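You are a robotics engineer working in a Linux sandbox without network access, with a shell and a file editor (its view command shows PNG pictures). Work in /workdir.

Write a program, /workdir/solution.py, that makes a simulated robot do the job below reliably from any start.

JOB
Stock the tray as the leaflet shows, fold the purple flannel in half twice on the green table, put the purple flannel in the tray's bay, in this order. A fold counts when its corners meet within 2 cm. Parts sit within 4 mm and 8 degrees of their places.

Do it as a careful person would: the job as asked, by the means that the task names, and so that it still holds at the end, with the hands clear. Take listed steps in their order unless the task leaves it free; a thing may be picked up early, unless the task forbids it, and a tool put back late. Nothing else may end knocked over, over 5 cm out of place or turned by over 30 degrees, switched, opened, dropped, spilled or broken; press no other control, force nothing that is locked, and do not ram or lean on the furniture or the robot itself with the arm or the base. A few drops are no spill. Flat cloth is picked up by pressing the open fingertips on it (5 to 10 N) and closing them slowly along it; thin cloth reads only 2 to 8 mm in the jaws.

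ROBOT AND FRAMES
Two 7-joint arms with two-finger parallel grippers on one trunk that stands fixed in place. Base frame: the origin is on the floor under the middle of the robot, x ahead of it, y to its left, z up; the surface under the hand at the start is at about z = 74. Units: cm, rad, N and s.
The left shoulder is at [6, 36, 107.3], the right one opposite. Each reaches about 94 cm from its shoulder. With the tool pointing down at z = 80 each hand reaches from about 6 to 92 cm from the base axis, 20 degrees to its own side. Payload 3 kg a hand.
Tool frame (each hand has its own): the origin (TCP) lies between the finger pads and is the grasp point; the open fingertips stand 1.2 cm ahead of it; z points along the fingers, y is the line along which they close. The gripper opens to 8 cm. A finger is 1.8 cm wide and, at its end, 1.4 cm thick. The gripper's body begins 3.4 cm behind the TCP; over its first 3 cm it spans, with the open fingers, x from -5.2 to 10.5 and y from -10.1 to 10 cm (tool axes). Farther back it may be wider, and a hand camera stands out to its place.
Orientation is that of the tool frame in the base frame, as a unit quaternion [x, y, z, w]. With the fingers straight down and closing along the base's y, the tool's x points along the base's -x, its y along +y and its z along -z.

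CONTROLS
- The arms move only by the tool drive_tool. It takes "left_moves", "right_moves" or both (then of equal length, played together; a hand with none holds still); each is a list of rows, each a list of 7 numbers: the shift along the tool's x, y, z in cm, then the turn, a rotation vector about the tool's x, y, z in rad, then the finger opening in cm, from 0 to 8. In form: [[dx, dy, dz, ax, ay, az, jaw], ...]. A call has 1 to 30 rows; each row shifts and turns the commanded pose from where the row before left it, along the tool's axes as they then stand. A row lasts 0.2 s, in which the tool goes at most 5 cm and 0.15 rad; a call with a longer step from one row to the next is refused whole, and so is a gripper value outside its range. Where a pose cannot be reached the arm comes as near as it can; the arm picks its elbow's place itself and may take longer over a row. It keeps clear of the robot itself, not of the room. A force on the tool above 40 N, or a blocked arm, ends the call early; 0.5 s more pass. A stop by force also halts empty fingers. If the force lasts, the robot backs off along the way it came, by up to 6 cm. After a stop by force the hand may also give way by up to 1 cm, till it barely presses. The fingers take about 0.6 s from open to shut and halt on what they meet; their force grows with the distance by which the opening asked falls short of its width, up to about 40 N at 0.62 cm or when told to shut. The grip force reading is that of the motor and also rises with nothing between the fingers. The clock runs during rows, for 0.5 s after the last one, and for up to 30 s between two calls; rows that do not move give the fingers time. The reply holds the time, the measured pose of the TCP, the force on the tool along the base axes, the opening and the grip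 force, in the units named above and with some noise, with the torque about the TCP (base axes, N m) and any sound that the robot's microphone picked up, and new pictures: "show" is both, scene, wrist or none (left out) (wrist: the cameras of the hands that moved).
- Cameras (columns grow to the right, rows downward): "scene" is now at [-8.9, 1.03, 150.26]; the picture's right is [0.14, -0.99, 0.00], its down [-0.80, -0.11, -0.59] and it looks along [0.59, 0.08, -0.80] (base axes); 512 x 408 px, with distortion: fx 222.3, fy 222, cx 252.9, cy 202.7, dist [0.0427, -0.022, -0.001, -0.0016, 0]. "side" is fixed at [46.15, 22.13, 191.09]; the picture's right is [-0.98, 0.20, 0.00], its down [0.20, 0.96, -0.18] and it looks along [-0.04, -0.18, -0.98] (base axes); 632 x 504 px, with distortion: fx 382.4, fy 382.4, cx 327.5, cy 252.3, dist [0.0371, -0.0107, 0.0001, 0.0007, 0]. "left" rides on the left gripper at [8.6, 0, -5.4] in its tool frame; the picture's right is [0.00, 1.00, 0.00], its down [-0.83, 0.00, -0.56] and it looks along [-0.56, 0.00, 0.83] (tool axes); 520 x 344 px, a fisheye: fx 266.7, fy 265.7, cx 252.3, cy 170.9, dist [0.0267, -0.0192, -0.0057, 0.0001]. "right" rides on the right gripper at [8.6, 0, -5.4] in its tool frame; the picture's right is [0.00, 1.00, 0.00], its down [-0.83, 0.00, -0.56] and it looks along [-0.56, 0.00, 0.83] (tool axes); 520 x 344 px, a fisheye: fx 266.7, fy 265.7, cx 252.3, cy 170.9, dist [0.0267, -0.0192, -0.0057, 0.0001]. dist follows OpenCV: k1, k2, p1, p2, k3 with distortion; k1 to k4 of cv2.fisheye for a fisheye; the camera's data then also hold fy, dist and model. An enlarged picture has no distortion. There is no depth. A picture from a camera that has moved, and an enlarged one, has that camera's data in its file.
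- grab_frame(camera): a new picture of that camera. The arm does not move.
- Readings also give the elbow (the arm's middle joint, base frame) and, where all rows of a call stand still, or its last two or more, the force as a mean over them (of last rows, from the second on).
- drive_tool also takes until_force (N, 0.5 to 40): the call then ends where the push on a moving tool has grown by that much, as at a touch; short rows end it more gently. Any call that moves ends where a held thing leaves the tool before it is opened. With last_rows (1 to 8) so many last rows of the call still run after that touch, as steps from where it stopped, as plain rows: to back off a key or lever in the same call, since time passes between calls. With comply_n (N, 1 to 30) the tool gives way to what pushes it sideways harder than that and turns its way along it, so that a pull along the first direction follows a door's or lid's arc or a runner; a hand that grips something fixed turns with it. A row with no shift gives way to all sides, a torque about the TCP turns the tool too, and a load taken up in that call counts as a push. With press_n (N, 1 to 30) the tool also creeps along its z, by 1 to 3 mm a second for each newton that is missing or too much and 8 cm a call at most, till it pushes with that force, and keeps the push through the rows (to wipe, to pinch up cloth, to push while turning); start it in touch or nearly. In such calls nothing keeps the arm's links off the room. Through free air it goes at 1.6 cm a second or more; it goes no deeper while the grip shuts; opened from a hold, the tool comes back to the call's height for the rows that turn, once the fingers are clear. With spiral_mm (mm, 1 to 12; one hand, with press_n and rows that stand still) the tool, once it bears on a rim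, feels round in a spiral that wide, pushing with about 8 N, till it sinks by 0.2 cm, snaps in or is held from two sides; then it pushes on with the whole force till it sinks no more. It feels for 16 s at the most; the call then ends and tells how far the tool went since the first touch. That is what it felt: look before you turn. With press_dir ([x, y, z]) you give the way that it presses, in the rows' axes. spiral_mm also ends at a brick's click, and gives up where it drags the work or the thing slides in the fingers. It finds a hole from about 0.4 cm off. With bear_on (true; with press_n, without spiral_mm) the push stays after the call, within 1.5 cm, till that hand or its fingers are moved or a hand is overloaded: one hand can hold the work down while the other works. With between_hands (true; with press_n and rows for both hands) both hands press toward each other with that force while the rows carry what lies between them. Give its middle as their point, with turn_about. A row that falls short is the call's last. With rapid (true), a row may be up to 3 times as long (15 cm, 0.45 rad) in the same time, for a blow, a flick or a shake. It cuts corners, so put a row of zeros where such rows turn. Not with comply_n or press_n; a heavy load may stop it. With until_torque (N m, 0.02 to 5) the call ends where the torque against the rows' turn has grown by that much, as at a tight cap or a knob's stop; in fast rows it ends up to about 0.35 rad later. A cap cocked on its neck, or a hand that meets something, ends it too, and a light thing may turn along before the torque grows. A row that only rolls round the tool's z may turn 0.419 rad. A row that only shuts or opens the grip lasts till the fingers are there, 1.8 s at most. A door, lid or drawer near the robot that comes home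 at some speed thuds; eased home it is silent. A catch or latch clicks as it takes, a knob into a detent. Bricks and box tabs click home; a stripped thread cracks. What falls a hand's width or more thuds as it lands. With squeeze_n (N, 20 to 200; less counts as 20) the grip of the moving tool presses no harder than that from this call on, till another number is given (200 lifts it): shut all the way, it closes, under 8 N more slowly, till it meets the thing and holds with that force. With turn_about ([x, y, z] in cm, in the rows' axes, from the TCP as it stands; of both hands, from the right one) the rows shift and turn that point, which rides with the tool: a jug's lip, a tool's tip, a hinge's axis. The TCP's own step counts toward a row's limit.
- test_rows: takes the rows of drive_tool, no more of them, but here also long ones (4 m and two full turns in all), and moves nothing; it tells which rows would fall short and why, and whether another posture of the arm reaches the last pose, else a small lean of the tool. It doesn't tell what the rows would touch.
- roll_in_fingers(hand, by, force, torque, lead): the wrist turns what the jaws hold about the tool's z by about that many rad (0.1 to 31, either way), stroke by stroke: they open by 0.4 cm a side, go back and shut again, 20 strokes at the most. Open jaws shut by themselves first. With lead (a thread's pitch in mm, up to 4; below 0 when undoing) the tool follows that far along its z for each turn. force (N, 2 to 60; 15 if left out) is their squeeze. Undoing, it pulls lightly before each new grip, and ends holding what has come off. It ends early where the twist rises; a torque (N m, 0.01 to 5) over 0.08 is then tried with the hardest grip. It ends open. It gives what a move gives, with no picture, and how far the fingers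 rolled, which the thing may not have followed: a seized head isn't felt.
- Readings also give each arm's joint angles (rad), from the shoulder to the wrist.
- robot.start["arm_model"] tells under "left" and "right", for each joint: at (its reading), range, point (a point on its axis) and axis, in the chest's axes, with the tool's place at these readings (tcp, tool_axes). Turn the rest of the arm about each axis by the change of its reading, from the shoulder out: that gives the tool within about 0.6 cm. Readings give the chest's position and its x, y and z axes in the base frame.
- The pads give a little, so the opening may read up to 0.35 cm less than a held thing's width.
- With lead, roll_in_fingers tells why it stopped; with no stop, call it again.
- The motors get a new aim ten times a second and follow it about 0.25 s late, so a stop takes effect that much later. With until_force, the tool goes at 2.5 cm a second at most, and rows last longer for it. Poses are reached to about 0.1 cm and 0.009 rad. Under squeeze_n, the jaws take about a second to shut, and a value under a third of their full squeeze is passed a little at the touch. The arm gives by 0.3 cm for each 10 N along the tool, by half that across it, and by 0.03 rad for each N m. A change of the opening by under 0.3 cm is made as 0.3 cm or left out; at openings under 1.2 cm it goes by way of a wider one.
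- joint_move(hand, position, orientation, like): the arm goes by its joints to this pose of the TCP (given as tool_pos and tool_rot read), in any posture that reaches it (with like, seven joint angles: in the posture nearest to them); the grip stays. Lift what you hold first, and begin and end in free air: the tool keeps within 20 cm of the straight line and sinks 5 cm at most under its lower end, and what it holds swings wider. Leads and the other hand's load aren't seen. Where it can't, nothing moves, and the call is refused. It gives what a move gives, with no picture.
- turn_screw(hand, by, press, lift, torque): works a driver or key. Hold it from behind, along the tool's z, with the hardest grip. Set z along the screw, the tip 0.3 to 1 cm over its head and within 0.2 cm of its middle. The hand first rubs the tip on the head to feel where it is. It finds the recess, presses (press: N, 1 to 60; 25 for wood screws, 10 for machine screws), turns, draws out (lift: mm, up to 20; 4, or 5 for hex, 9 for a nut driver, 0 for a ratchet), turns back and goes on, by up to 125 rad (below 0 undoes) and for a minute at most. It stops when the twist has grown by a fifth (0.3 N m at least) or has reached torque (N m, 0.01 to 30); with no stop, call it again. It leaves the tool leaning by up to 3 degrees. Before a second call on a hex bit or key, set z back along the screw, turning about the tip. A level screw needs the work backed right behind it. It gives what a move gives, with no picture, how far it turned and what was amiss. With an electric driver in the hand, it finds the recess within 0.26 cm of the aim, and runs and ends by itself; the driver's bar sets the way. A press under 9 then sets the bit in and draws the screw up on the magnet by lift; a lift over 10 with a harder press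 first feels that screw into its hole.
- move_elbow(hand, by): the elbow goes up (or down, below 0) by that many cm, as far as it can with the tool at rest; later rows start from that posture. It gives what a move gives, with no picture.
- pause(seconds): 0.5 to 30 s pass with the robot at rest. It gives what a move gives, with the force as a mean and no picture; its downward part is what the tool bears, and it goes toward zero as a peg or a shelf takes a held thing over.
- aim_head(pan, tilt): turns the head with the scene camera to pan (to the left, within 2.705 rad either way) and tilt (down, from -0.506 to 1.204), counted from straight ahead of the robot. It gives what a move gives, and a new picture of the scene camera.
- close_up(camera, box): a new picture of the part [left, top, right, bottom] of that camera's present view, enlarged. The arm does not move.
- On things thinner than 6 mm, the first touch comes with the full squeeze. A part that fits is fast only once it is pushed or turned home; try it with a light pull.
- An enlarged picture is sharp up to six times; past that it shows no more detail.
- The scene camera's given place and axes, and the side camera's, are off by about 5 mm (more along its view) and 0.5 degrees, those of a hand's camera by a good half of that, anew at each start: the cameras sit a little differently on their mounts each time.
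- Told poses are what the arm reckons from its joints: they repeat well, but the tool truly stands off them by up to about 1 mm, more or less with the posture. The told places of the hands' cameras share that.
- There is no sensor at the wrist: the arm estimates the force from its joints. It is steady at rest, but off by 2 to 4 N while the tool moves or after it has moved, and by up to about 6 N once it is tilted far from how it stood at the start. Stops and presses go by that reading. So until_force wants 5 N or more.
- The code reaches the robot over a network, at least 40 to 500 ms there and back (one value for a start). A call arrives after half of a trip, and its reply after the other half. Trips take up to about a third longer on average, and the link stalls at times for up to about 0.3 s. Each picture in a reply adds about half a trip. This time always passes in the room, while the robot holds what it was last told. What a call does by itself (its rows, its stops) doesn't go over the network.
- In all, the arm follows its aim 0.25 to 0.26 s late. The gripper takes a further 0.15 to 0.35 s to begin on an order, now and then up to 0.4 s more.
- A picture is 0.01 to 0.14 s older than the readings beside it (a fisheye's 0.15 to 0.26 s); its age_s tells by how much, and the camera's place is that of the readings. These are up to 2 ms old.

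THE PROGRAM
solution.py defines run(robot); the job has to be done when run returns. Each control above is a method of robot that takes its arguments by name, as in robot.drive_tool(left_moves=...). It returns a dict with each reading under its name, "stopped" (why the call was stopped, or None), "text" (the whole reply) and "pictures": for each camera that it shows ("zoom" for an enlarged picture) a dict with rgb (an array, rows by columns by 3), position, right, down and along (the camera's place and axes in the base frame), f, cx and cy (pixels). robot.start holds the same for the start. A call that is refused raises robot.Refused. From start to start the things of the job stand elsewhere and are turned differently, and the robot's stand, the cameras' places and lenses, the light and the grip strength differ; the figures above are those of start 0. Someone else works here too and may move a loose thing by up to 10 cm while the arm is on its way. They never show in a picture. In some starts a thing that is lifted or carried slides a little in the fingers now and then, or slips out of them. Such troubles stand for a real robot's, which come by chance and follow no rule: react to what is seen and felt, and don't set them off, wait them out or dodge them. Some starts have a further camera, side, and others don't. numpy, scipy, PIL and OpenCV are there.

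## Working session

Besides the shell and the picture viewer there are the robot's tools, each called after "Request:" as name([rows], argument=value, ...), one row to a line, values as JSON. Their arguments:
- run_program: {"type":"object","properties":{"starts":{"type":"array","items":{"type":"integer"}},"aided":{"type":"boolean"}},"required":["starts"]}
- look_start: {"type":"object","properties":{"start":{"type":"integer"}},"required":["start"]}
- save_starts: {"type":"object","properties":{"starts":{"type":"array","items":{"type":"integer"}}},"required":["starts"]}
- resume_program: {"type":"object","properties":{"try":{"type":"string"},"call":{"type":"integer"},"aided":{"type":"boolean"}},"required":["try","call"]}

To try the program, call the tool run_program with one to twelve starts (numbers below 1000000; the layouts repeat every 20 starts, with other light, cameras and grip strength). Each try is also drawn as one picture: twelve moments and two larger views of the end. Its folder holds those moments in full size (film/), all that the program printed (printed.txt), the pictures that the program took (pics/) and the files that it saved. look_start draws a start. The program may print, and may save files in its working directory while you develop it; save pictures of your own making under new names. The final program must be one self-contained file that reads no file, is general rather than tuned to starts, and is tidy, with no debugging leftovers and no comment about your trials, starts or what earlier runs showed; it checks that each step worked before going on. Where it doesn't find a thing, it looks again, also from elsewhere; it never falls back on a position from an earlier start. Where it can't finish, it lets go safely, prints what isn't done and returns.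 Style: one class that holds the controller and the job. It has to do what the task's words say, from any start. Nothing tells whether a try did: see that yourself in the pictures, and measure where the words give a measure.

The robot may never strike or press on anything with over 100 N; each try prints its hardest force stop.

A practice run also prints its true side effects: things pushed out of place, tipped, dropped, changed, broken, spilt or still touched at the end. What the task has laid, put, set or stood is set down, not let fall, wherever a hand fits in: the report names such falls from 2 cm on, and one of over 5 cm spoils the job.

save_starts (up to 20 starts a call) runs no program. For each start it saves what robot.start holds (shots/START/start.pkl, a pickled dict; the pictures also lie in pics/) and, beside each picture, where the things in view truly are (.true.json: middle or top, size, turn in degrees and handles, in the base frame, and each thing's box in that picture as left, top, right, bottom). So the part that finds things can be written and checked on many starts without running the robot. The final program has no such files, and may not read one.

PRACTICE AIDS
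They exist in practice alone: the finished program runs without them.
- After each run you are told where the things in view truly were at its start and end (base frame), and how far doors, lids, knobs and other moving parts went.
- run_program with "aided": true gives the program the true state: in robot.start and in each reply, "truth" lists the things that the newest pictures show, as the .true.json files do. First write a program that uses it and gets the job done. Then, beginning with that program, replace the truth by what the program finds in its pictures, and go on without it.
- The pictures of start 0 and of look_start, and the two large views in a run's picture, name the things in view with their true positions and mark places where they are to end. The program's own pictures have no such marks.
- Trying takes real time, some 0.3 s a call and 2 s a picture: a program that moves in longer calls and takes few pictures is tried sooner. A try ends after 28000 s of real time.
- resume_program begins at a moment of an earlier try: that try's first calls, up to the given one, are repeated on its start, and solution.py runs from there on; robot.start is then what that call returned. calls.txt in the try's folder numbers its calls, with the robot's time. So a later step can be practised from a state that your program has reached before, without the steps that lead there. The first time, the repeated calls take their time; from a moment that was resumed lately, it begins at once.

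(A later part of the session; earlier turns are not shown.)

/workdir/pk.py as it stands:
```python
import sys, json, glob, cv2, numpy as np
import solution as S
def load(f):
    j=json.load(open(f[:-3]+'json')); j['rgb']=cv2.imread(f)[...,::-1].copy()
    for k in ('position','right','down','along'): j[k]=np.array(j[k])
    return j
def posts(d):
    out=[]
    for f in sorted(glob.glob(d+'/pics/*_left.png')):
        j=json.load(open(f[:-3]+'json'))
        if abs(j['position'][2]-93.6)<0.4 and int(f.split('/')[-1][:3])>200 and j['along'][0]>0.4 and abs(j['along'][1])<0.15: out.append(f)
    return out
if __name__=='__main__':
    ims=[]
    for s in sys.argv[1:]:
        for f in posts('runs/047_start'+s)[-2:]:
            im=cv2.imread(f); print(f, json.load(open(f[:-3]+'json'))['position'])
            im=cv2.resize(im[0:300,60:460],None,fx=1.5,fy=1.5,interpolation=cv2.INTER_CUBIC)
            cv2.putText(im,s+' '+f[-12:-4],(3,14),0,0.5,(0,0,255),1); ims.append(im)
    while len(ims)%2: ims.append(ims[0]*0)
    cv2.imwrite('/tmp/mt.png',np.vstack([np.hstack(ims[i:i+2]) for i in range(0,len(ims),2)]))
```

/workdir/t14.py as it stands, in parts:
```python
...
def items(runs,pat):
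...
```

Request:
run_program(starts=[232,233,234,235,236,237,238,239,240,241])

```text
start 232: the program ran to its end; ended at 558 s after 281 calls; force stops 0; side effects: none; picture: runs/050_start232/film.png
truly, at the start (base frame, cm): little green bottle middle [41.5, 38.8, 78.0], turned 155.0 degrees; little pink bottle middle [41.8, 9.8, 78.0], turned -150.0 degrees; little black bottle middle [40.8, 0.4, 78.0], turned 94.0 degrees; little yellow bottle middle [52.8, 40.6, 78.0], turned 172.0 degrees; blue tumbler middle [43.2, 20.5, 78.0], turned -122.0 degrees; soap dish middle [39.8, -13.9, 75.0], turned -149.0 degrees; guest soap middle [49.6, -14.4, 75.2], turned 79.0 degrees; purple flannel middle [65.1, -36.4, 75.7], its own corners [[60.9, -32.4, 74.3], [57.9, -48.5, 74.4], [63.8, -46.1, 74.9], [75.4, -30.3, 74.4]], 37% lying open; green table top [73.4, -10.0, 74.0], turned -90.0 degrees; tray's bay top [60.4, 9.9, 74.6], turned -90.0 degrees; welcome tray middle [60.4, 17.0, 75.4], turned -90.0 degrees; leaflet middle [87.5, 9.4, 87.3], turned -88.0 degrees
truly, at the end (base frame, cm): little green bottle middle [68.6, 32.2, 78.6], turned -89.0 degrees; little pink bottle middle [63.1, 32.3, 78.6], turned -91.0 degrees; little black bottle middle [57.8, 32.3, 78.6], turned -88.0 degrees; little yellow bottle middle [52.3, 32.2, 78.6], turned -88.0 degrees; blue tumbler middle [65.6, 25.1, 78.6], turned -155.0 degrees; soap dish middle [55.5, 25.2, 75.6], turned -90.0 degrees; guest soap middle [55.5, 25.2, 76.3], turned 91.0 degrees; purple flannel middle [60.9, 9.2, 76.2], its own corners [[67.8, 2.1, 74.9], [67.4, 2.8, 77.0], [67.9, 2.6, 76.0], [67.5, 2.5, 75.4]], 24% lying open; green table top [73.4, -10.0, 74.0],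 turned -90.0 degrees; tray's bay top [60.4, 9.8, 74.6], turned -90.0 degrees
The tray is stocked and holds the folded flannel.

start 233: the program ran to its end; ended at 1111 s after 499 calls; force stops 0; side effects: none; picture: runs/050_start233/film.png
truly, at the start (base frame, cm): little green bottle middle [34.5, 20.2, 78.0], turned 48.0 degrees; little pink bottle middle [28.9, 37.5, 78.0], turned 54.0 degrees; little black bottle middle [33.5, 28.9, 78.0], turned 93.0 degrees; little yellow bottle middle [25.7, 12.7, 78.0], turned -107.0 degrees; blue tumbler middle [32.2, 12.6, 78.0], turned -75.0 degrees; soap dish middle [31.2, -0.2, 75.0], turned 92.0 degrees; guest soap middle [40.6, -8.3, 75.2], turned 162.0 degrees; purple flannel middle [49.8, -33.7, 75.6], its own corners [[46.5, -28.9, 74.3], [39.0, -42.8, 74.4], [45.6, -43.3, 74.6], [63.2, -29.9, 74.3]], 40% lying open; green table top [63.4, -5.0, 74.0], turned -90.0 degrees; tray's bay top [50.4, 14.8, 74.6], turned -90.0 degrees; welcome tray middle [50.4, 22.0, 75.4], turned -90.0 degrees; leaflet middle [83.4, 26.3, 87.3], turned -95.0 degrees
truly, at the end (base frame, cm): little green bottle middle [58.5, 37.1, 78.6], turned -88.0 degrees; little pink bottle middle [53.2, 37.2, 78.6], turned -89.0 degrees; little black bottle middle [47.6, 37.1, 78.6], turned -89.0 degrees; little yellow bottle middle [42.4, 37.1, 78.6], turned -91.0 degrees; blue tumbler middle [55.6, 30.0, 78.6], turned -103.0 degrees; soap dish middle [45.4, 30.1, 75.6], turned 89.0 degrees; guest soap middle [45.4, 30.3, 76.3], turned -88.0 degrees; purple flannel middle [50.4, 14.4, 76.0], its own corners [[56.8, 7.2, 77.1], [56.5, 7.0, 76.6], [55.8, 6.9, 75.5], [56.3, 6.9, 74.9]], 24% lying open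; green table top [63.4, -5.0, 74.0], turned -90.0 degrees; tray's bay top [50.4, 14.8, 74.6], turned -90.0 degrees
The tray is stocked and holds the folded flannel.

start 234: the program ran to its end; ended at 650 s after 316 calls; force stops 0; side effects: none; picture: runs/050_start234/film.png
truly, at the start (base frame, cm): little green bottle middle [43.3, 39.1, 78.0], turned -157.0 degrees; little pink bottle middle [56.3, -18.3, 78.0], turned 91.0 degrees; little black bottle middle [44.4, 33.2, 78.0], turned -180.0 degrees; little yellow bottle middle [38.3, 26.5, 78.0], turned -133.0 degrees; blue tumbler middle [41.5, 18.6, 78.0], turned -94.0 degrees; soap dish middle [42.3, 6.9, 75.0], turned -64.0 degrees; guest soap middle [47.2, -19.7, 75.2], turned -180.0 degrees; purple flannel middle [57.8, -38.4, 75.7], its own corners [[55.1, -33.5, 74.3], [47.2, -46.8, 74.4], [53.1, -46.6, 76.2], [71.3, -35.2, 74.3]], 37% lying open; green table top [73.4, -10.0, 74.0], turned -90.0 degrees; tray's bay top [60.4, 9.8, 74.6], turned -90.0 degrees; welcome tray middle [60.4, 17.0, 75.4], turned -90.0 degrees; leaflet middle [91.5, 10.2, 87.3], turned -97.0 degrees
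truly, at the end (base frame, cm): little green bottle middle [68.6, 32.2, 78.6], turned -88.0 degrees; little pink bottle middle [63.2, 32.1, 78.6], turned -88.0 degrees; little black bottle middle [57.8, 32.2, 78.6], turned -87.0 degrees; little yellow bottle middle [52.4, 32.1, 78.6], turned -92.0 degrees; blue tumbler middle [65.7, 25.1, 78.6], turned -62.0 degrees; soap dish middle [55.5, 25.2, 75.6], turned -90.0 degrees; guest soap middle [55.4, 25.0, 76.3], turned -87.0 degrees; purple flannel middle [60.0, 8.7, 76.0], its own corners [[66.7, 2.1, 75.4], [66.9, 1.7, 77.2], [67.4, 2.5, 77.4], [66.8, 2.2, 74.9]], 25% lying open; green table top [73.4, -10.0, 74.0], turned -90.0 degrees; tray's bay top [60.4, 9.8, 74.6], turned -90.0 degrees
The tray is stocked and holds the folded flannel.

start 235: the program ran to its end; ended at 550 s after 270 calls; force stops 0; side effects: none; picture: runs/050_start235/film.png
truly, at the start (base frame, cm): little green bottle middle [43.4, 38.5, 78.0], turned -68.0 degrees; little pink bottle middle [36.0, 20.3, 78.0], turned 125.0 degrees; little black bottle middle [35.2, -7.0, 78.0], turned 99.0 degrees; little yellow bottle middle [36.7, 42.7, 78.0], turned -166.0 degrees; blue tumbler middle [38.0, 7.5, 78.0], turned -135.0 degrees; soap dish middle [37.8, -34.0, 75.0], turned -170.0 degrees; guest soap middle [54.3, -12.7, 75.2], turned -31.0 degrees; purple flannel middle [50.9, -41.7, 75.7], its own corners [[48.4, -35.9, 74.3], [38.5, -48.8, 74.4], [45.2, -49.9, 74.9], [63.7, -41.3, 74.3]], 37% lying open; green table top [68.4, -15.0, 74.0], turned -90.0 degrees; tray's bay top [55.4, 4.9, 74.6], turned -90.0 degrees; leaflet middle [86.4, 11.1, 87.3], turned -103.0 degrees; welcome tray middle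 [55.4, 12.0, 75.4], turned -90.0 degrees
truly, at the end (base frame, cm): little green bottle middle [63.6, 27.2, 78.6], turned -90.0 degrees; little pink bottle middle [58.0, 27.1, 78.6], turned -88.0 degrees; little black bottle middle [52.8, 27.2, 78.6], turned -88.0 degrees; little yellow bottle middle [47.4, 27.2, 78.6], turned -89.0 degrees; blue tumbler middle [60.6, 20.1, 78.6], turned -105.0 degrees; soap dish middle [50.5, 20.3, 75.6], turned -90.0 degrees; guest soap middle [50.5, 20.2, 76.3], turned 90.0 degrees; purple flannel middle [56.2, 3.8, 75.9], its own corners [[63.1, -3.3, 75.0], [61.5, -3.1, 76.9], [62.4, -3.9, 76.4], [62.8, -3.7, 75.9]], 25% lying open; green table top [68.4, -15.0, 74.0], turned -90.0 degrees; tray's bay top [55.4, 4.8, 74.6], turned -90.0 degrees
The tray is stocked and holds the folded flannel.

start 236: the program ran to its end; ended at 786 s after 347 calls; force stops 0; side effects: none; picture: runs/050_start236/film.png
truly, at the start (base frame, cm): little green bottle middle [30.0, 39.3, 78.0], turned -135.0 degrees; little pink bottle middle [31.2, -9.8, 78.0], turned 179.0 degrees; little black bottle middle [41.2, 50.3, 78.0], turned -158.0 degrees; little yellow bottle middle [35.4, 28.2, 78.0], turned 110.0 degrees; blue tumbler middle [27.1, 27.5, 78.0], turned -51.0 degrees; soap dish middle [41.8, 2.4, 75.0], turned 158.0 degrees; guest soap middle [31.5, 1.5, 75.2], turned 69.0 degrees; purple flannel middle [49.6, -22.9, 75.6], its own corners [[47.2, -18.3, 74.3], [39.2, -31.8, 74.4], [44.3, -29.8, 75.4], [62.2, -19.4, 74.3]], 36% lying open; green table top [63.4, 0.0, 74.0], turned -90.0 degrees; tray's bay top [50.4, 19.8, 74.6], turned -90.0 degrees; welcome tray middle [50.4, 27.0, 75.4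], turned -90.0 degrees; leaflet middle [79.8, 37.5, 87.3], turned -104.0 degrees
truly, at the end (base frame, cm): little green bottle middle [58.5, 42.1, 78.6], turned -92.0 degrees; little pink bottle middle [53.2, 42.3, 78.6], turned -89.0 degrees; little black bottle middle [47.7, 42.2, 78.6], turned -90.0 degrees; little yellow bottle middle [42.3, 42.1, 78.6], turned -92.0 degrees; blue tumbler middle [55.7, 35.2, 78.6], turned -21.0 degrees; soap dish middle [45.5, 35.2, 75.6], turned 90.0 degrees; guest soap middle [45.5, 35.1, 76.3], turned 89.0 degrees; purple flannel middle [50.2, 19.3, 76.1], its own corners [[57.1, 13.0, 74.9], [57.7, 13.1, 76.3], [57.4, 12.5, 75.6], [56.6, 12.5, 75.2]], 25% lying open; green table top [63.4, 0.0, 74.0], turned -90.0 degrees; tray's bay top [50.4, 19.8, 74.6], turned -90.0 degrees
The tray is stocked and holds the folded flannel.

start 237: the program ran to its end; ended at 533 s after 260 calls; force stops 0; side effects: none; picture: runs/050_start237/film.png
truly, at the start (base frame, cm): little green bottle middle [51.0, 51.1, 78.0], turned 87.0 degrees; little pink bottle middle [61.5, -8.4, 78.0], turned -116.0 degrees; little black bottle middle [44.9, 22.3, 78.0], turned 69.0 degrees; little yellow bottle middle [42.5, 50.9, 78.0], turned 15.0 degrees; blue tumbler middle [48.6, -20.7, 78.0], turned 77.0 degrees; soap dish middle [42.4, 10.2, 75.0], turned -164.0 degrees; guest soap middle [38.8, 0.3, 75.2], turned 16.0 degrees; purple flannel middle [52.8, -32.1, 75.7], its own corners [[47.9, -29.3, 74.3], [48.2, -45.4, 74.4], [54.5, -42.1, 74.8], [62.6, -22.4, 74.3]], 38% lying open; green table top [73.4, -5.0, 74.0], turned -90.0 degrees; tray's bay top [60.4, 14.9, 74.6], turned -90.0 degrees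; welcome tray middle [60.4, 22.0, 75.4], turned -90.0 degrees; leaflet middle [94.4, 21.8, 87.3], turned -97.0 degrees
truly, at the end (base frame, cm): little green bottle middle [68.4, 37.1, 78.6], turned -90.0 degrees; little pink bottle middle [63.2, 37.1, 78.6], turned -92.0 degrees; little black bottle middle [57.8, 37.3, 78.6], turned -89.0 degrees; little yellow bottle middle [52.4, 37.1, 78.6], turned -91.0 degrees; blue tumbler middle [65.6, 30.2, 78.6], turned 139.0 degrees; soap dish middle [55.5, 30.2, 75.6], turned -90.0 degrees; guest soap middle [55.4, 30.0, 76.3], turned 92.0 degrees; purple flannel middle [60.5, 14.0, 75.9], its own corners [[67.4, 7.7, 77.3], [66.7, 6.7, 77.2], [67.4, 6.8, 75.6], [67.2, 6.6, 74.9]], 25% lying open; green table top [73.4, -5.0, 74.0], turned -90.0 degrees; tray's bay top [60.4, 14.8, 74.6], turned -90.0 degrees
The tray is stocked and holds the folded flannel.

start 238: the program ran to its end; ended at 711 s after 336 calls; force stops 0; side effects: none; picture: runs/050_start238/film.png
truly, at the start (base frame, cm): little green bottle middle [40.8, 52.5, 78.0], turned 133.0 degrees; little pink bottle middle [50.4, 0.5, 78.0], turned -60.0 degrees; little black bottle middle [35.7, 40.7, 78.0], turned -48.0 degrees; little yellow bottle middle [32.1, 34.9, 78.0], turned -175.0 degrees; blue tumbler middle [38.8, 26.2, 78.0], turned -99.0 degrees; soap dish middle [33.9, 11.9, 75.0], turned -89.0 degrees; guest soap middle [37.1, -10.5, 75.2], turned 75.0 degrees; purple flannel middle [54.7, -32.0, 75.5], its own corners [[49.8, -28.6, 74.3], [50.5, -45.6, 74.4], [54.8, -41.8, 74.8], [65.3, -23.3, 74.3]], 39% lying open; green table top [68.4, 0.0, 74.0], turned -90.0 degrees; tray's bay top [55.4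, 19.8, 74.6], turned -90.0 degrees; welcome tray middle [55.4, 27.0, 75.4], turned -90.0 degrees; leaflet middle [80.7, 25.6, 87.3], turned -95.0 degrees
truly, at the end (base frame, cm): little green bottle middle [63.6, 42.1, 78.6], turned -88.0 degrees; little pink bottle middle [58.2, 42.1, 78.6], turned -90.0 degrees; little black bottle middle [52.8, 42.1, 78.6], turned -90.0 degrees; little yellow bottle middle [47.4, 42.2, 78.6], turned -88.0 degrees; blue tumbler middle [60.6, 35.1, 78.6], turned -66.0 degrees; soap dish middle [50.5, 35.2, 75.6], turned -90.0 degrees; guest soap middle [50.5, 35.1, 76.3], turned 90.0 degrees; purple flannel middle [55.8, 18.6, 75.9], its own corners [[62.9, 11.7, 74.9], [62.4, 11.7, 77.1], [62.5, 11.3, 76.6], [62.4, 11.2, 75.1]], 25% lying open; green table top [68.4, 0.0, 74.0], turned -90.0 degrees; tray's bay top [55.4, 19.8, 74.6], turned -90.0 degrees
The tray is stocked and holds the folded flannel.

start 239: the program ran to its end; ended at 635 s after 276 calls; force stops 0; side effects: none; picture: runs/050_start239/film.png
truly, at the start (base frame, cm): little green bottle middle [46.3, 31.5, 78.0], turned 82.0 degrees; little pink bottle middle [56.0, 46.0, 78.0], turned 150.0 degrees; little black bottle middle [43.0, 45.0, 78.0], turned 141.0 degrees; little yellow bottle middle [40.8, 22.1, 78.0], turned 45.0 degrees; blue tumbler middle [40.8, 13.8, 78.0], turned 114.0 degrees; soap dish middle [46.3, -11.8, 75.0], turned 123.0 degrees; guest soap middle [57.0, -3.7, 75.2], turned -114.0 degrees; purple flannel middle [58.2, -38.4, 75.6], its own corners [[54.1, -34.9, 74.3], [51.7, -50.6, 74.4], [56.5, -48.5, 74.9], [70.0, -31.2, 74.3]], 38% lying open; green table top [73.4, -5.0, 74.0],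 turned -90.0 degrees; tray's bay top [60.4, 14.9, 74.6], turned -90.0 degrees; welcome tray middle [60.4, 22.0, 75.4], turned -90.0 degrees
truly, at the end (base frame, cm): little green bottle middle [68.6, 37.1, 78.6], turned -91.0 degrees; little pink bottle middle [63.1, 37.2, 78.6], turned -88.0 degrees; little black bottle middle [57.7, 37.2, 78.6], turned -88.0 degrees; little yellow bottle middle [52.4, 37.1, 78.6], turned -93.0 degrees; blue tumbler middle [65.5, 30.3, 78.6], turned 146.0 degrees; soap dish middle [55.5, 30.2, 75.6], turned 90.0 degrees; guest soap middle [55.4, 30.4, 76.3], turned -89.0 degrees; purple flannel middle [60.4, 14.3, 76.0], its own corners [[67.7, 7.5, 74.9], [67.4, 7.9, 77.0], [67.3, 8.0, 75.9], [66.8, 7.6, 75.4]], 24% lying open; green table top [73.4, -5.0, 74.0], turned -90.0 degrees; tray's bay top [60.4, 14.8, 74.6], turned -90.0 degrees
The tray is stocked and holds the folded flannel.

start 240: the program ran to its end; ended at 1631 s after 795 calls; force stops 0; side effects: none; picture: runs/050_start240/film.png
truly, at the start (base frame, cm): little green bottle middle [38.7, 25.9, 78.0], turned 131.0 degrees; little pink bottle middle [53.0, -13.8, 78.0], turned 29.0 degrees; little black bottle middle [50.1, 39.7, 78.0], turned -39.0 degrees; little yellow bottle middle [46.9, -9.5, 78.0], turned 63.0 degrees; blue tumbler middle [36.1, 17.1, 78.0], turned -81.0 degrees; soap dish middle [35.9, 4.8, 75.0], turned 129.0 degrees; guest soap middle [40.2, -19.8, 75.2], turned 29.0 degrees; purple flannel middle [51.2, -33.7, 75.5], its own corners [[45.9, -31.4, 74.3], [48.0, -47.5, 74.4], [53.7, -43.0, 75.0], [59.5, -22.6, 74.3]], 39% lying open; green table top [68.4, -10.0, 74.0], turned -90.0 degrees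; tray's bay top [55.4, 9.9, 74.6], turned -90.0 degrees; welcome tray middle [55.4, 17.0, 75.4], turned -90.0 degrees; leaflet middle [77.8, 30.3, 87.3], turned -90.0 degrees
truly, at the end (base frame, cm): little green bottle middle [63.5, 32.4, 78.6], turned -88.0 degrees; little pink bottle middle [58.3, 32.5, 78.6], turned -88.0 degrees; little black bottle middle [52.7, 32.6, 78.6], turned -89.0 degrees; little yellow bottle middle [47.4, 32.5, 78.6], turned -88.0 degrees; blue tumbler middle [60.7, 25.4, 78.6], turned -113.0 degrees; soap dish middle [50.5, 25.4, 75.6], turned 89.0 degrees; guest soap middle [50.6, 25.5, 76.3], turned 90.0 degrees; purple flannel middle [55.8, 9.3, 76.0], its own corners [[62.6, 2.7, 75.8], [62.7, 2.3, 75.3], [63.7, 3.5, 76.7], [62.9, 2.5, 76.8]], 26% lying open; green table top [68.4, -10.0, 74.0], turned -90.0 degrees; tray's bay top [55.4, 10.2, 74.6], turned -90.0 degrees
The tray is stocked and holds the folded flannel.

start 241: the program ran to its end; ended at 839 s after 337 calls; force stops 0; side effects: none; picture: runs/050_start241/film.png
truly, at the start (base frame, cm): little green bottle middle [46.1, 49.2, 78.0], turned -56.0 degrees; little pink bottle middle [51.2, 25.7, 78.0], turned 8.0 degrees; little black bottle middle [49.3, 41.3, 78.0], turned 30.0 degrees; little yellow bottle middle [53.4, 50.7, 78.0], turned 14.0 degrees; blue tumbler middle [64.8, 0.9, 78.0], turned -139.0 degrees; soap dish middle [50.6, 15.1, 75.0], turned -174.0 degrees; guest soap middle [58.8, -10.0, 75.2], turned 40.0 degrees; purple flannel middle [73.5, -24.1, 75.7], its own corners [[69.6, -19.5, 74.3], [63.4, -34.2, 74.4], [72.5, -31.4, 75.1], [85.6, -18.3, 74.3]], 38% lying open; green table top [83.4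, 0.0, 74.0], turned -90.0 degrees; tray's bay top [70.4, 19.9, 74.6], turned -90.0 degrees; welcome tray middle [70.4, 27.0, 75.4], turned -90.0 degrees
truly, at the end (base frame, cm): little green bottle middle [78.6, 42.2, 78.6], turned -90.0 degrees; little pink bottle middle [73.1, 42.2, 78.6], turned -93.0 degrees; little black bottle middle [67.8, 42.1, 78.6], turned -91.0 degrees; little yellow bottle middle [62.2, 42.3, 78.6], turned -90.0 degrees; blue tumbler middle [75.7, 35.1, 78.6], turned -106.0 degrees; soap dish middle [65.4, 35.2, 75.6], turned 90.0 degrees; guest soap middle [65.5, 35.3, 76.3], turned 92.0 degrees; purple flannel middle [70.4, 19.4, 76.2], its own corners [[76.5, 12.3, 77.2], [76.4, 11.1, 76.8], [77.0, 13.0, 75.4], [77.0, 13.1, 74.9]], 25% lying open; green table top [83.4, 0.0, 74.0], turned -90.0 degrees; tray's bay top [70.4, 19.8, 74.6], turned -90.0 degrees
The tray is stocked and holds the folded flannel.
```

```bash
cd /workdir && cmp solution.py runs/050_start241/solution.py && echo "same file as tested"; cat > t79.py <<'EOF'
import numpy as np
# bay top, 4 bottles (green, pink, black, yellow), tumbler, dish, soap, flannel corners
R={232:((60.4,9.8),[(68.6,32.2,-89),(63.1,32.3,-91),(57.8,32.3,-88),(52.3,32.2,-88),(65.6,25.1,-90),(55.5,25.2,-90),(55.5,25.2,91)],[(67.8,2.1),(67.4,2.8),(67.9,2.6),(67.5,2.5)]),
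233:((50.4,14.8),[(58.5,37.1,-88),(53.2,37.2,-89),(47.6,37.1,-89),(42.4,37.1,-91),(55.6,30.0,-90),(45.4,30.1,89),(45.4,30.3,-88)],[(56.8,7.2),(56.5,7.0),(55.8,6.9),(56.3,6.9)]),
234:((60.4,9.8),[(68.6,32.2,-88),(63.2,32.1,-88),(57.8,32.2,-87),(52.4,32.1,-92),(65.7,25.1,-90),(55.5,25.2,-90),(55.4,25.0,-87)],[(66.7,2.1),(66.9,1.7),(67.4,2.5),(66.8,2.2)]),
235:((55.4,4.8),[(63.6,27.2,-90),(58.0,27.1,-88),(52.8,27.2,-88),(47.4,27.2,-89),(60.6,20.1,-90),(50.5,20.3,-90),(50.5,20.2,90)],[(63.1,-3.3),(61.5,-3.1),(62.4,-3.9),(62.8,-3.7)]),
236:((50.4,19.8),[(58.5,42.1,-92),(53.2,42.3,-89),(47.7,42.2,-90),(42.3,42.1,-92),(55.7,35.2,-90),(45.5,35.2,90),(45.5,35.1,89)],[(57.1,13.0),(57.7,13.1),(57.4,12.5),(56.6,12.5)]),
237:((60.4,14.8),[(68.4,37.1,-90),(63.2,37.1,-92),(57.8,37.3,-89),(52.4,37.1,-91),(65.6,30.2,-90),(55.5,30.2,-90),(55.4,30.0,92)],[(67.4,7.7),(66.7,6.7),(67.4,6.8),(67.2,6.6)]),
238:((55.4,19.8),[(63.6,42.1,-88),(58.2,42.1,-90),(52.8,42.1,-90),(47.4,42.2,-88),(60.6,35.1,-90),(50.5,35.2,-90),(50.5,35.1,90)],[(62.9,11.7),(62.4,11.7),(62.5,11.3),(62.4,11.2)]),
239:((60.4,14.8),[(68.6,37.1,-91),(63.1,37.2,-88),(57.7,37.2,-88),(52.4,37.1,-93),(65.5,30.3,-90),(55.5,30.2,90),(55.4,30.4,-89)],[(67.7,7.5),(67.4,7.9),(67.3,8.0),(66.8,7.6)]),
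240:((55.4,10.2),[(63.5,32.4,-88),(58.3,32.5,-88),(52.7,32.6,-89),(47.4,32.5,-88),(60.7,25.4,-90),(50.5,25.4,89),(50.6,25.5,90)],[(62.6,2.7),(62.7,2.3),(63.7,3.5),(62.9,2.5)]),
241:((70.4,19.8),[(78.6,42.2,-90),(73.1,42.2,-93),(67.8,42.1,-91),(62.2,42.3,-90),(75.7,35.1,-90),(65.4,35.2,90),(65.5,35.3,92)],[(76.5,12.3),(76.4,11.1),(77.0,13.0),(77.0,13.1)])}
goal=np.array([(8.1,15.1),(2.7,15.1),(-2.7,15.1),(-8.1,15.1),(5.2,8.1),(-5,8.12),(-5,8.12)])+(0,7.15)
for s,(bay,P,C) in R.items():
    P=np.array(P);C=np.array(C)
    print(s,'parts %.1f mm %d deg'%(10*np.linalg.norm(P[:,:2]-bay-goal,axis=1).max(),abs(abs(P[:,2])-90).max()),'corners %.2f'%np.linalg.norm(C[:,None]-C,axis=-1).max(),'in bay',abs(C-bay).max()<10.2)
EOF
python3 t79.py
cat > t80.py <<'EOF'
# per try: the hand pictures taken with the camera low (one per descent on a part) during stocking, and the close packet views
import glob, json, numpy as np
from pk import posts
for s in range(232,242):
    d='runs/050_start%d'%s; F=sorted(glob.glob(d+'/pics/*.json')); end=next(i for i,f in enumerate(F) if i>6 and f.endswith('_right.json'))
    low=[f.split('/')[-1][:3] for f in F[:end] if f.endswith('_left.json') and json.load(open(f))['position'][2]<88.6]
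    print(s,'stocking ends at pic',F[end].split('/')[-1][:3],'low views',len(low),'packet views',[f[-12:-9] for f in posts(d)])
EOF
python3 t80.py
```

```text
same file as tested
232 parts 2.7 mm 2 deg corners 0.81 in bay True
233 parts 2.3 mm 2 deg corners 1.04 in bay True
234 parts 1.8 mm 3 deg corners 0.94 in bay True
235 parts 2.5 mm 2 deg corners 1.61 in bay True
236 parts 2.7 mm 2 deg corners 1.25 in bay True
237 parts 2.7 mm 2 deg corners 1.22 in bay True
238 parts 1.8 mm 2 deg corners 0.71 in bay True
239 parts 3.3 mm 3 deg corners 0.91 in bay True
240 parts 2.1 mm 2 deg corners 1.56 in bay True
241 parts 2.7 mm 3 deg corners 2.09 in bay True
232 stocking ends at pic 183 low views 9 packet views ['320']
233 stocking ends at pic 251 low views 13 packet views ['549']
234 stocking ends at pic 166 low views 9 packet views ['352', '358']
235 stocking ends at pic 173 low views 8 packet views ['309']
236 stocking ends at pic 238 low views 11 packet views ['392']
237 stocking ends at pic 164 low views 8 packet views ['296']
238 stocking ends at pic 237 low views 14 packet views ['370', '377']
239 stocking ends at pic 177 low views 10 packet views ['315']
240 stocking ends at pic 196 low views 10 packet views ['516', '852']
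241 stocking ends at pic 183 low views 9 packet views ['381']
```

View /workdir/runs/050_start240/film.png

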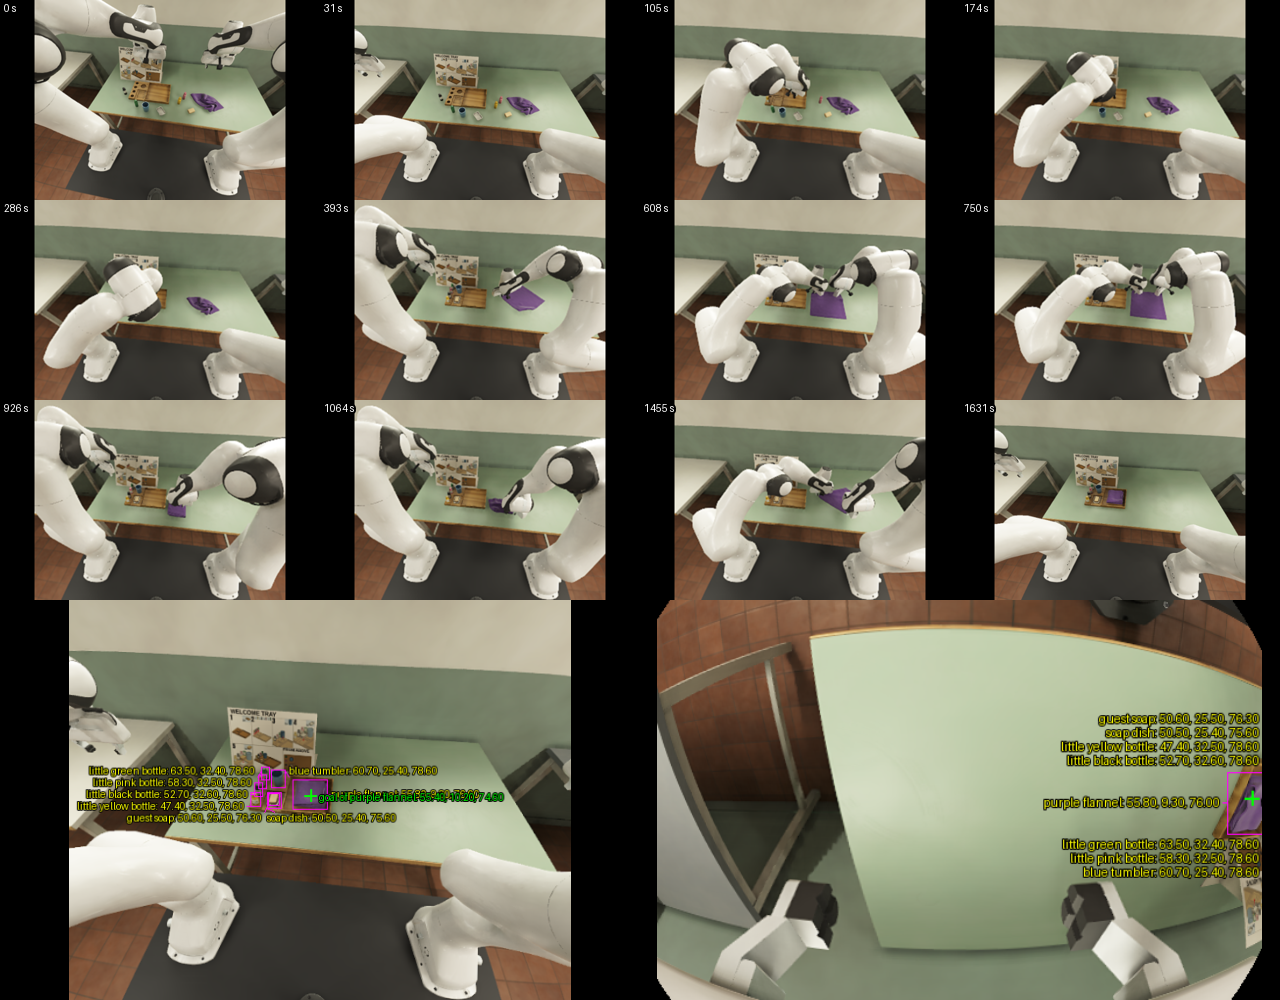

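```bash
cd /workdir && cmp solution.py final_v3.py && echo same; for k in 232 233 234 235 236 237 238 239 240 241; do echo "=== $k"; cat runs/050_start$k/printed.txt | head -20; done; cat mt.py; ls runs/050_start233; head -60 runs/050_start233/calls.txt | cut -c1-200
```

```text
same
=== 232
The tray is stocked and holds the folded flannel.
=== 233
The tray is stocked and holds the folded flannel.
=== 234
The tray is stocked and holds the folded flannel.
=== 235
The tray is stocked and holds the folded flannel.
=== 236
The tray is stocked and holds the folded flannel.
=== 237
The tray is stocked and holds the folded flannel.
=== 238
The tray is stocked and holds the folded flannel.
=== 239
The tray is stocked and holds the folded flannel.
=== 240
The tray is stocked and holds the folded flannel.
=== 241
The tray is stocked and holds the folded flannel.
import sys, json, glob, cv2, numpy as np
d=sys.argv[1]; lo,hi=int(sys.argv[2]),int(sys.argv[3]); sc=float(sys.argv[4]) if len(sys.argv)>4 else 0.7
cols=int(sys.argv[5]) if len(sys.argv)>5 else 4
ims=[]
for f in sorted(glob.glob(d+'/pics/*.png')):
    n=int(f.split('/')[-1][:3])
    if lo<=n<=hi:
        im=cv2.imread(f); j=json.load(open(f[:-3]+'json'))
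        im=cv2.resize(im,(int(520*sc),int(344*sc)),interpolation=cv2.INTER_AREA)
        cv2.putText(im,f.split('/')[-1][:-4]+' '+str(np.round(j['position']).astype(int).tolist()),(3,12),0,0.42,(0,0,255),1)
        ims.append(im)
while len(ims)%cols: ims.append(ims[0]*0)
cv2.imwrite('/tmp/mt.png',np.vstack([np.hstack(ims[i:i+cols]) for i in range(0,len(ims),cols)]))
calls.txt
film
film.png
pics
printed.txt
solution.py
1 3.9 s drive_tool
2 7.7 s drive_tool
3 9.0 s aim_head
4 9.3 s grab_frame
5 11.9 s close_up
6 15.8 s drive_tool
7 15.9 s grab_frame
8 20.0 s drive_tool
9 20.2 s grab_frame
10 22.5 s drive_tool
11 22.7 s grab_frame
12 25.8 s drive_tool
13 26.0 s grab_frame
14 30.0 s drive_tool
15 30.2 s grab_frame
16 30.6 s close_up
17 31.1 s grab_frame
18 33.0 s aim_head
19 33.3 s grab_frame
20 35.6 s close_up
21 36.0 s close_up
22 36.4 s close_up
23 48.0 s drive_tool
24 48.2 s grab_frame
25 51.5 s drive_tool
26 51.7 s grab_frame
27 53.9 s drive_tool
28 57.0 s drive_tool
29 57.2 s grab_frame
30 59.6 s drive_tool
31 64.8 s drive_tool
32 65.0 s grab_frame
33 67.7 s drive_tool
34 69.4 s drive_tool
35 70.9 s drive_tool
36 72.8 s drive_tool
37 73.0 s grab_frame
38 76.5 s drive_tool
39 76.6 s grab_frame
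40 80.0 s drive_tool
41 80.2 s grab_frame
42 82.6 s drive_tool
43 85.8 s drive_tool
44 85.9 s grab_frame
45 88.4 s drive_tool
46 93.1 s drive_tool
47 93.3 s grab_frame
48 96.2 s drive_tool
49 97.9 s drive_tool
50 99.4 s drive_tool
51 101.3 s drive_tool
52 101.5 s grab_frame
53 105.6 s drive_tool
54 105.8 s grab_frame
55 108.4 s drive_tool
56 108.6 s grab_frame
57 110.0 s drive_tool
58 113.2 s drive_tool
59 113.4 s grab_frame
60 116.3 s drive_tool
```

```bash
cd /workdir && for p in "233 251" "236 238" "238 237"; do set -- $p; python3 mt.py runs/050_start$1 20 $2 0.5 7; cp /tmp/mt.png /tmp/mt_$1.png; python3 -c "import cv2;print(cv2.imread('/tmp/mt_$1.png').shape)"; done
```

```text
(1892, 1820, 3)
(1720, 1820, 3)
(1720, 1820, 3)
```

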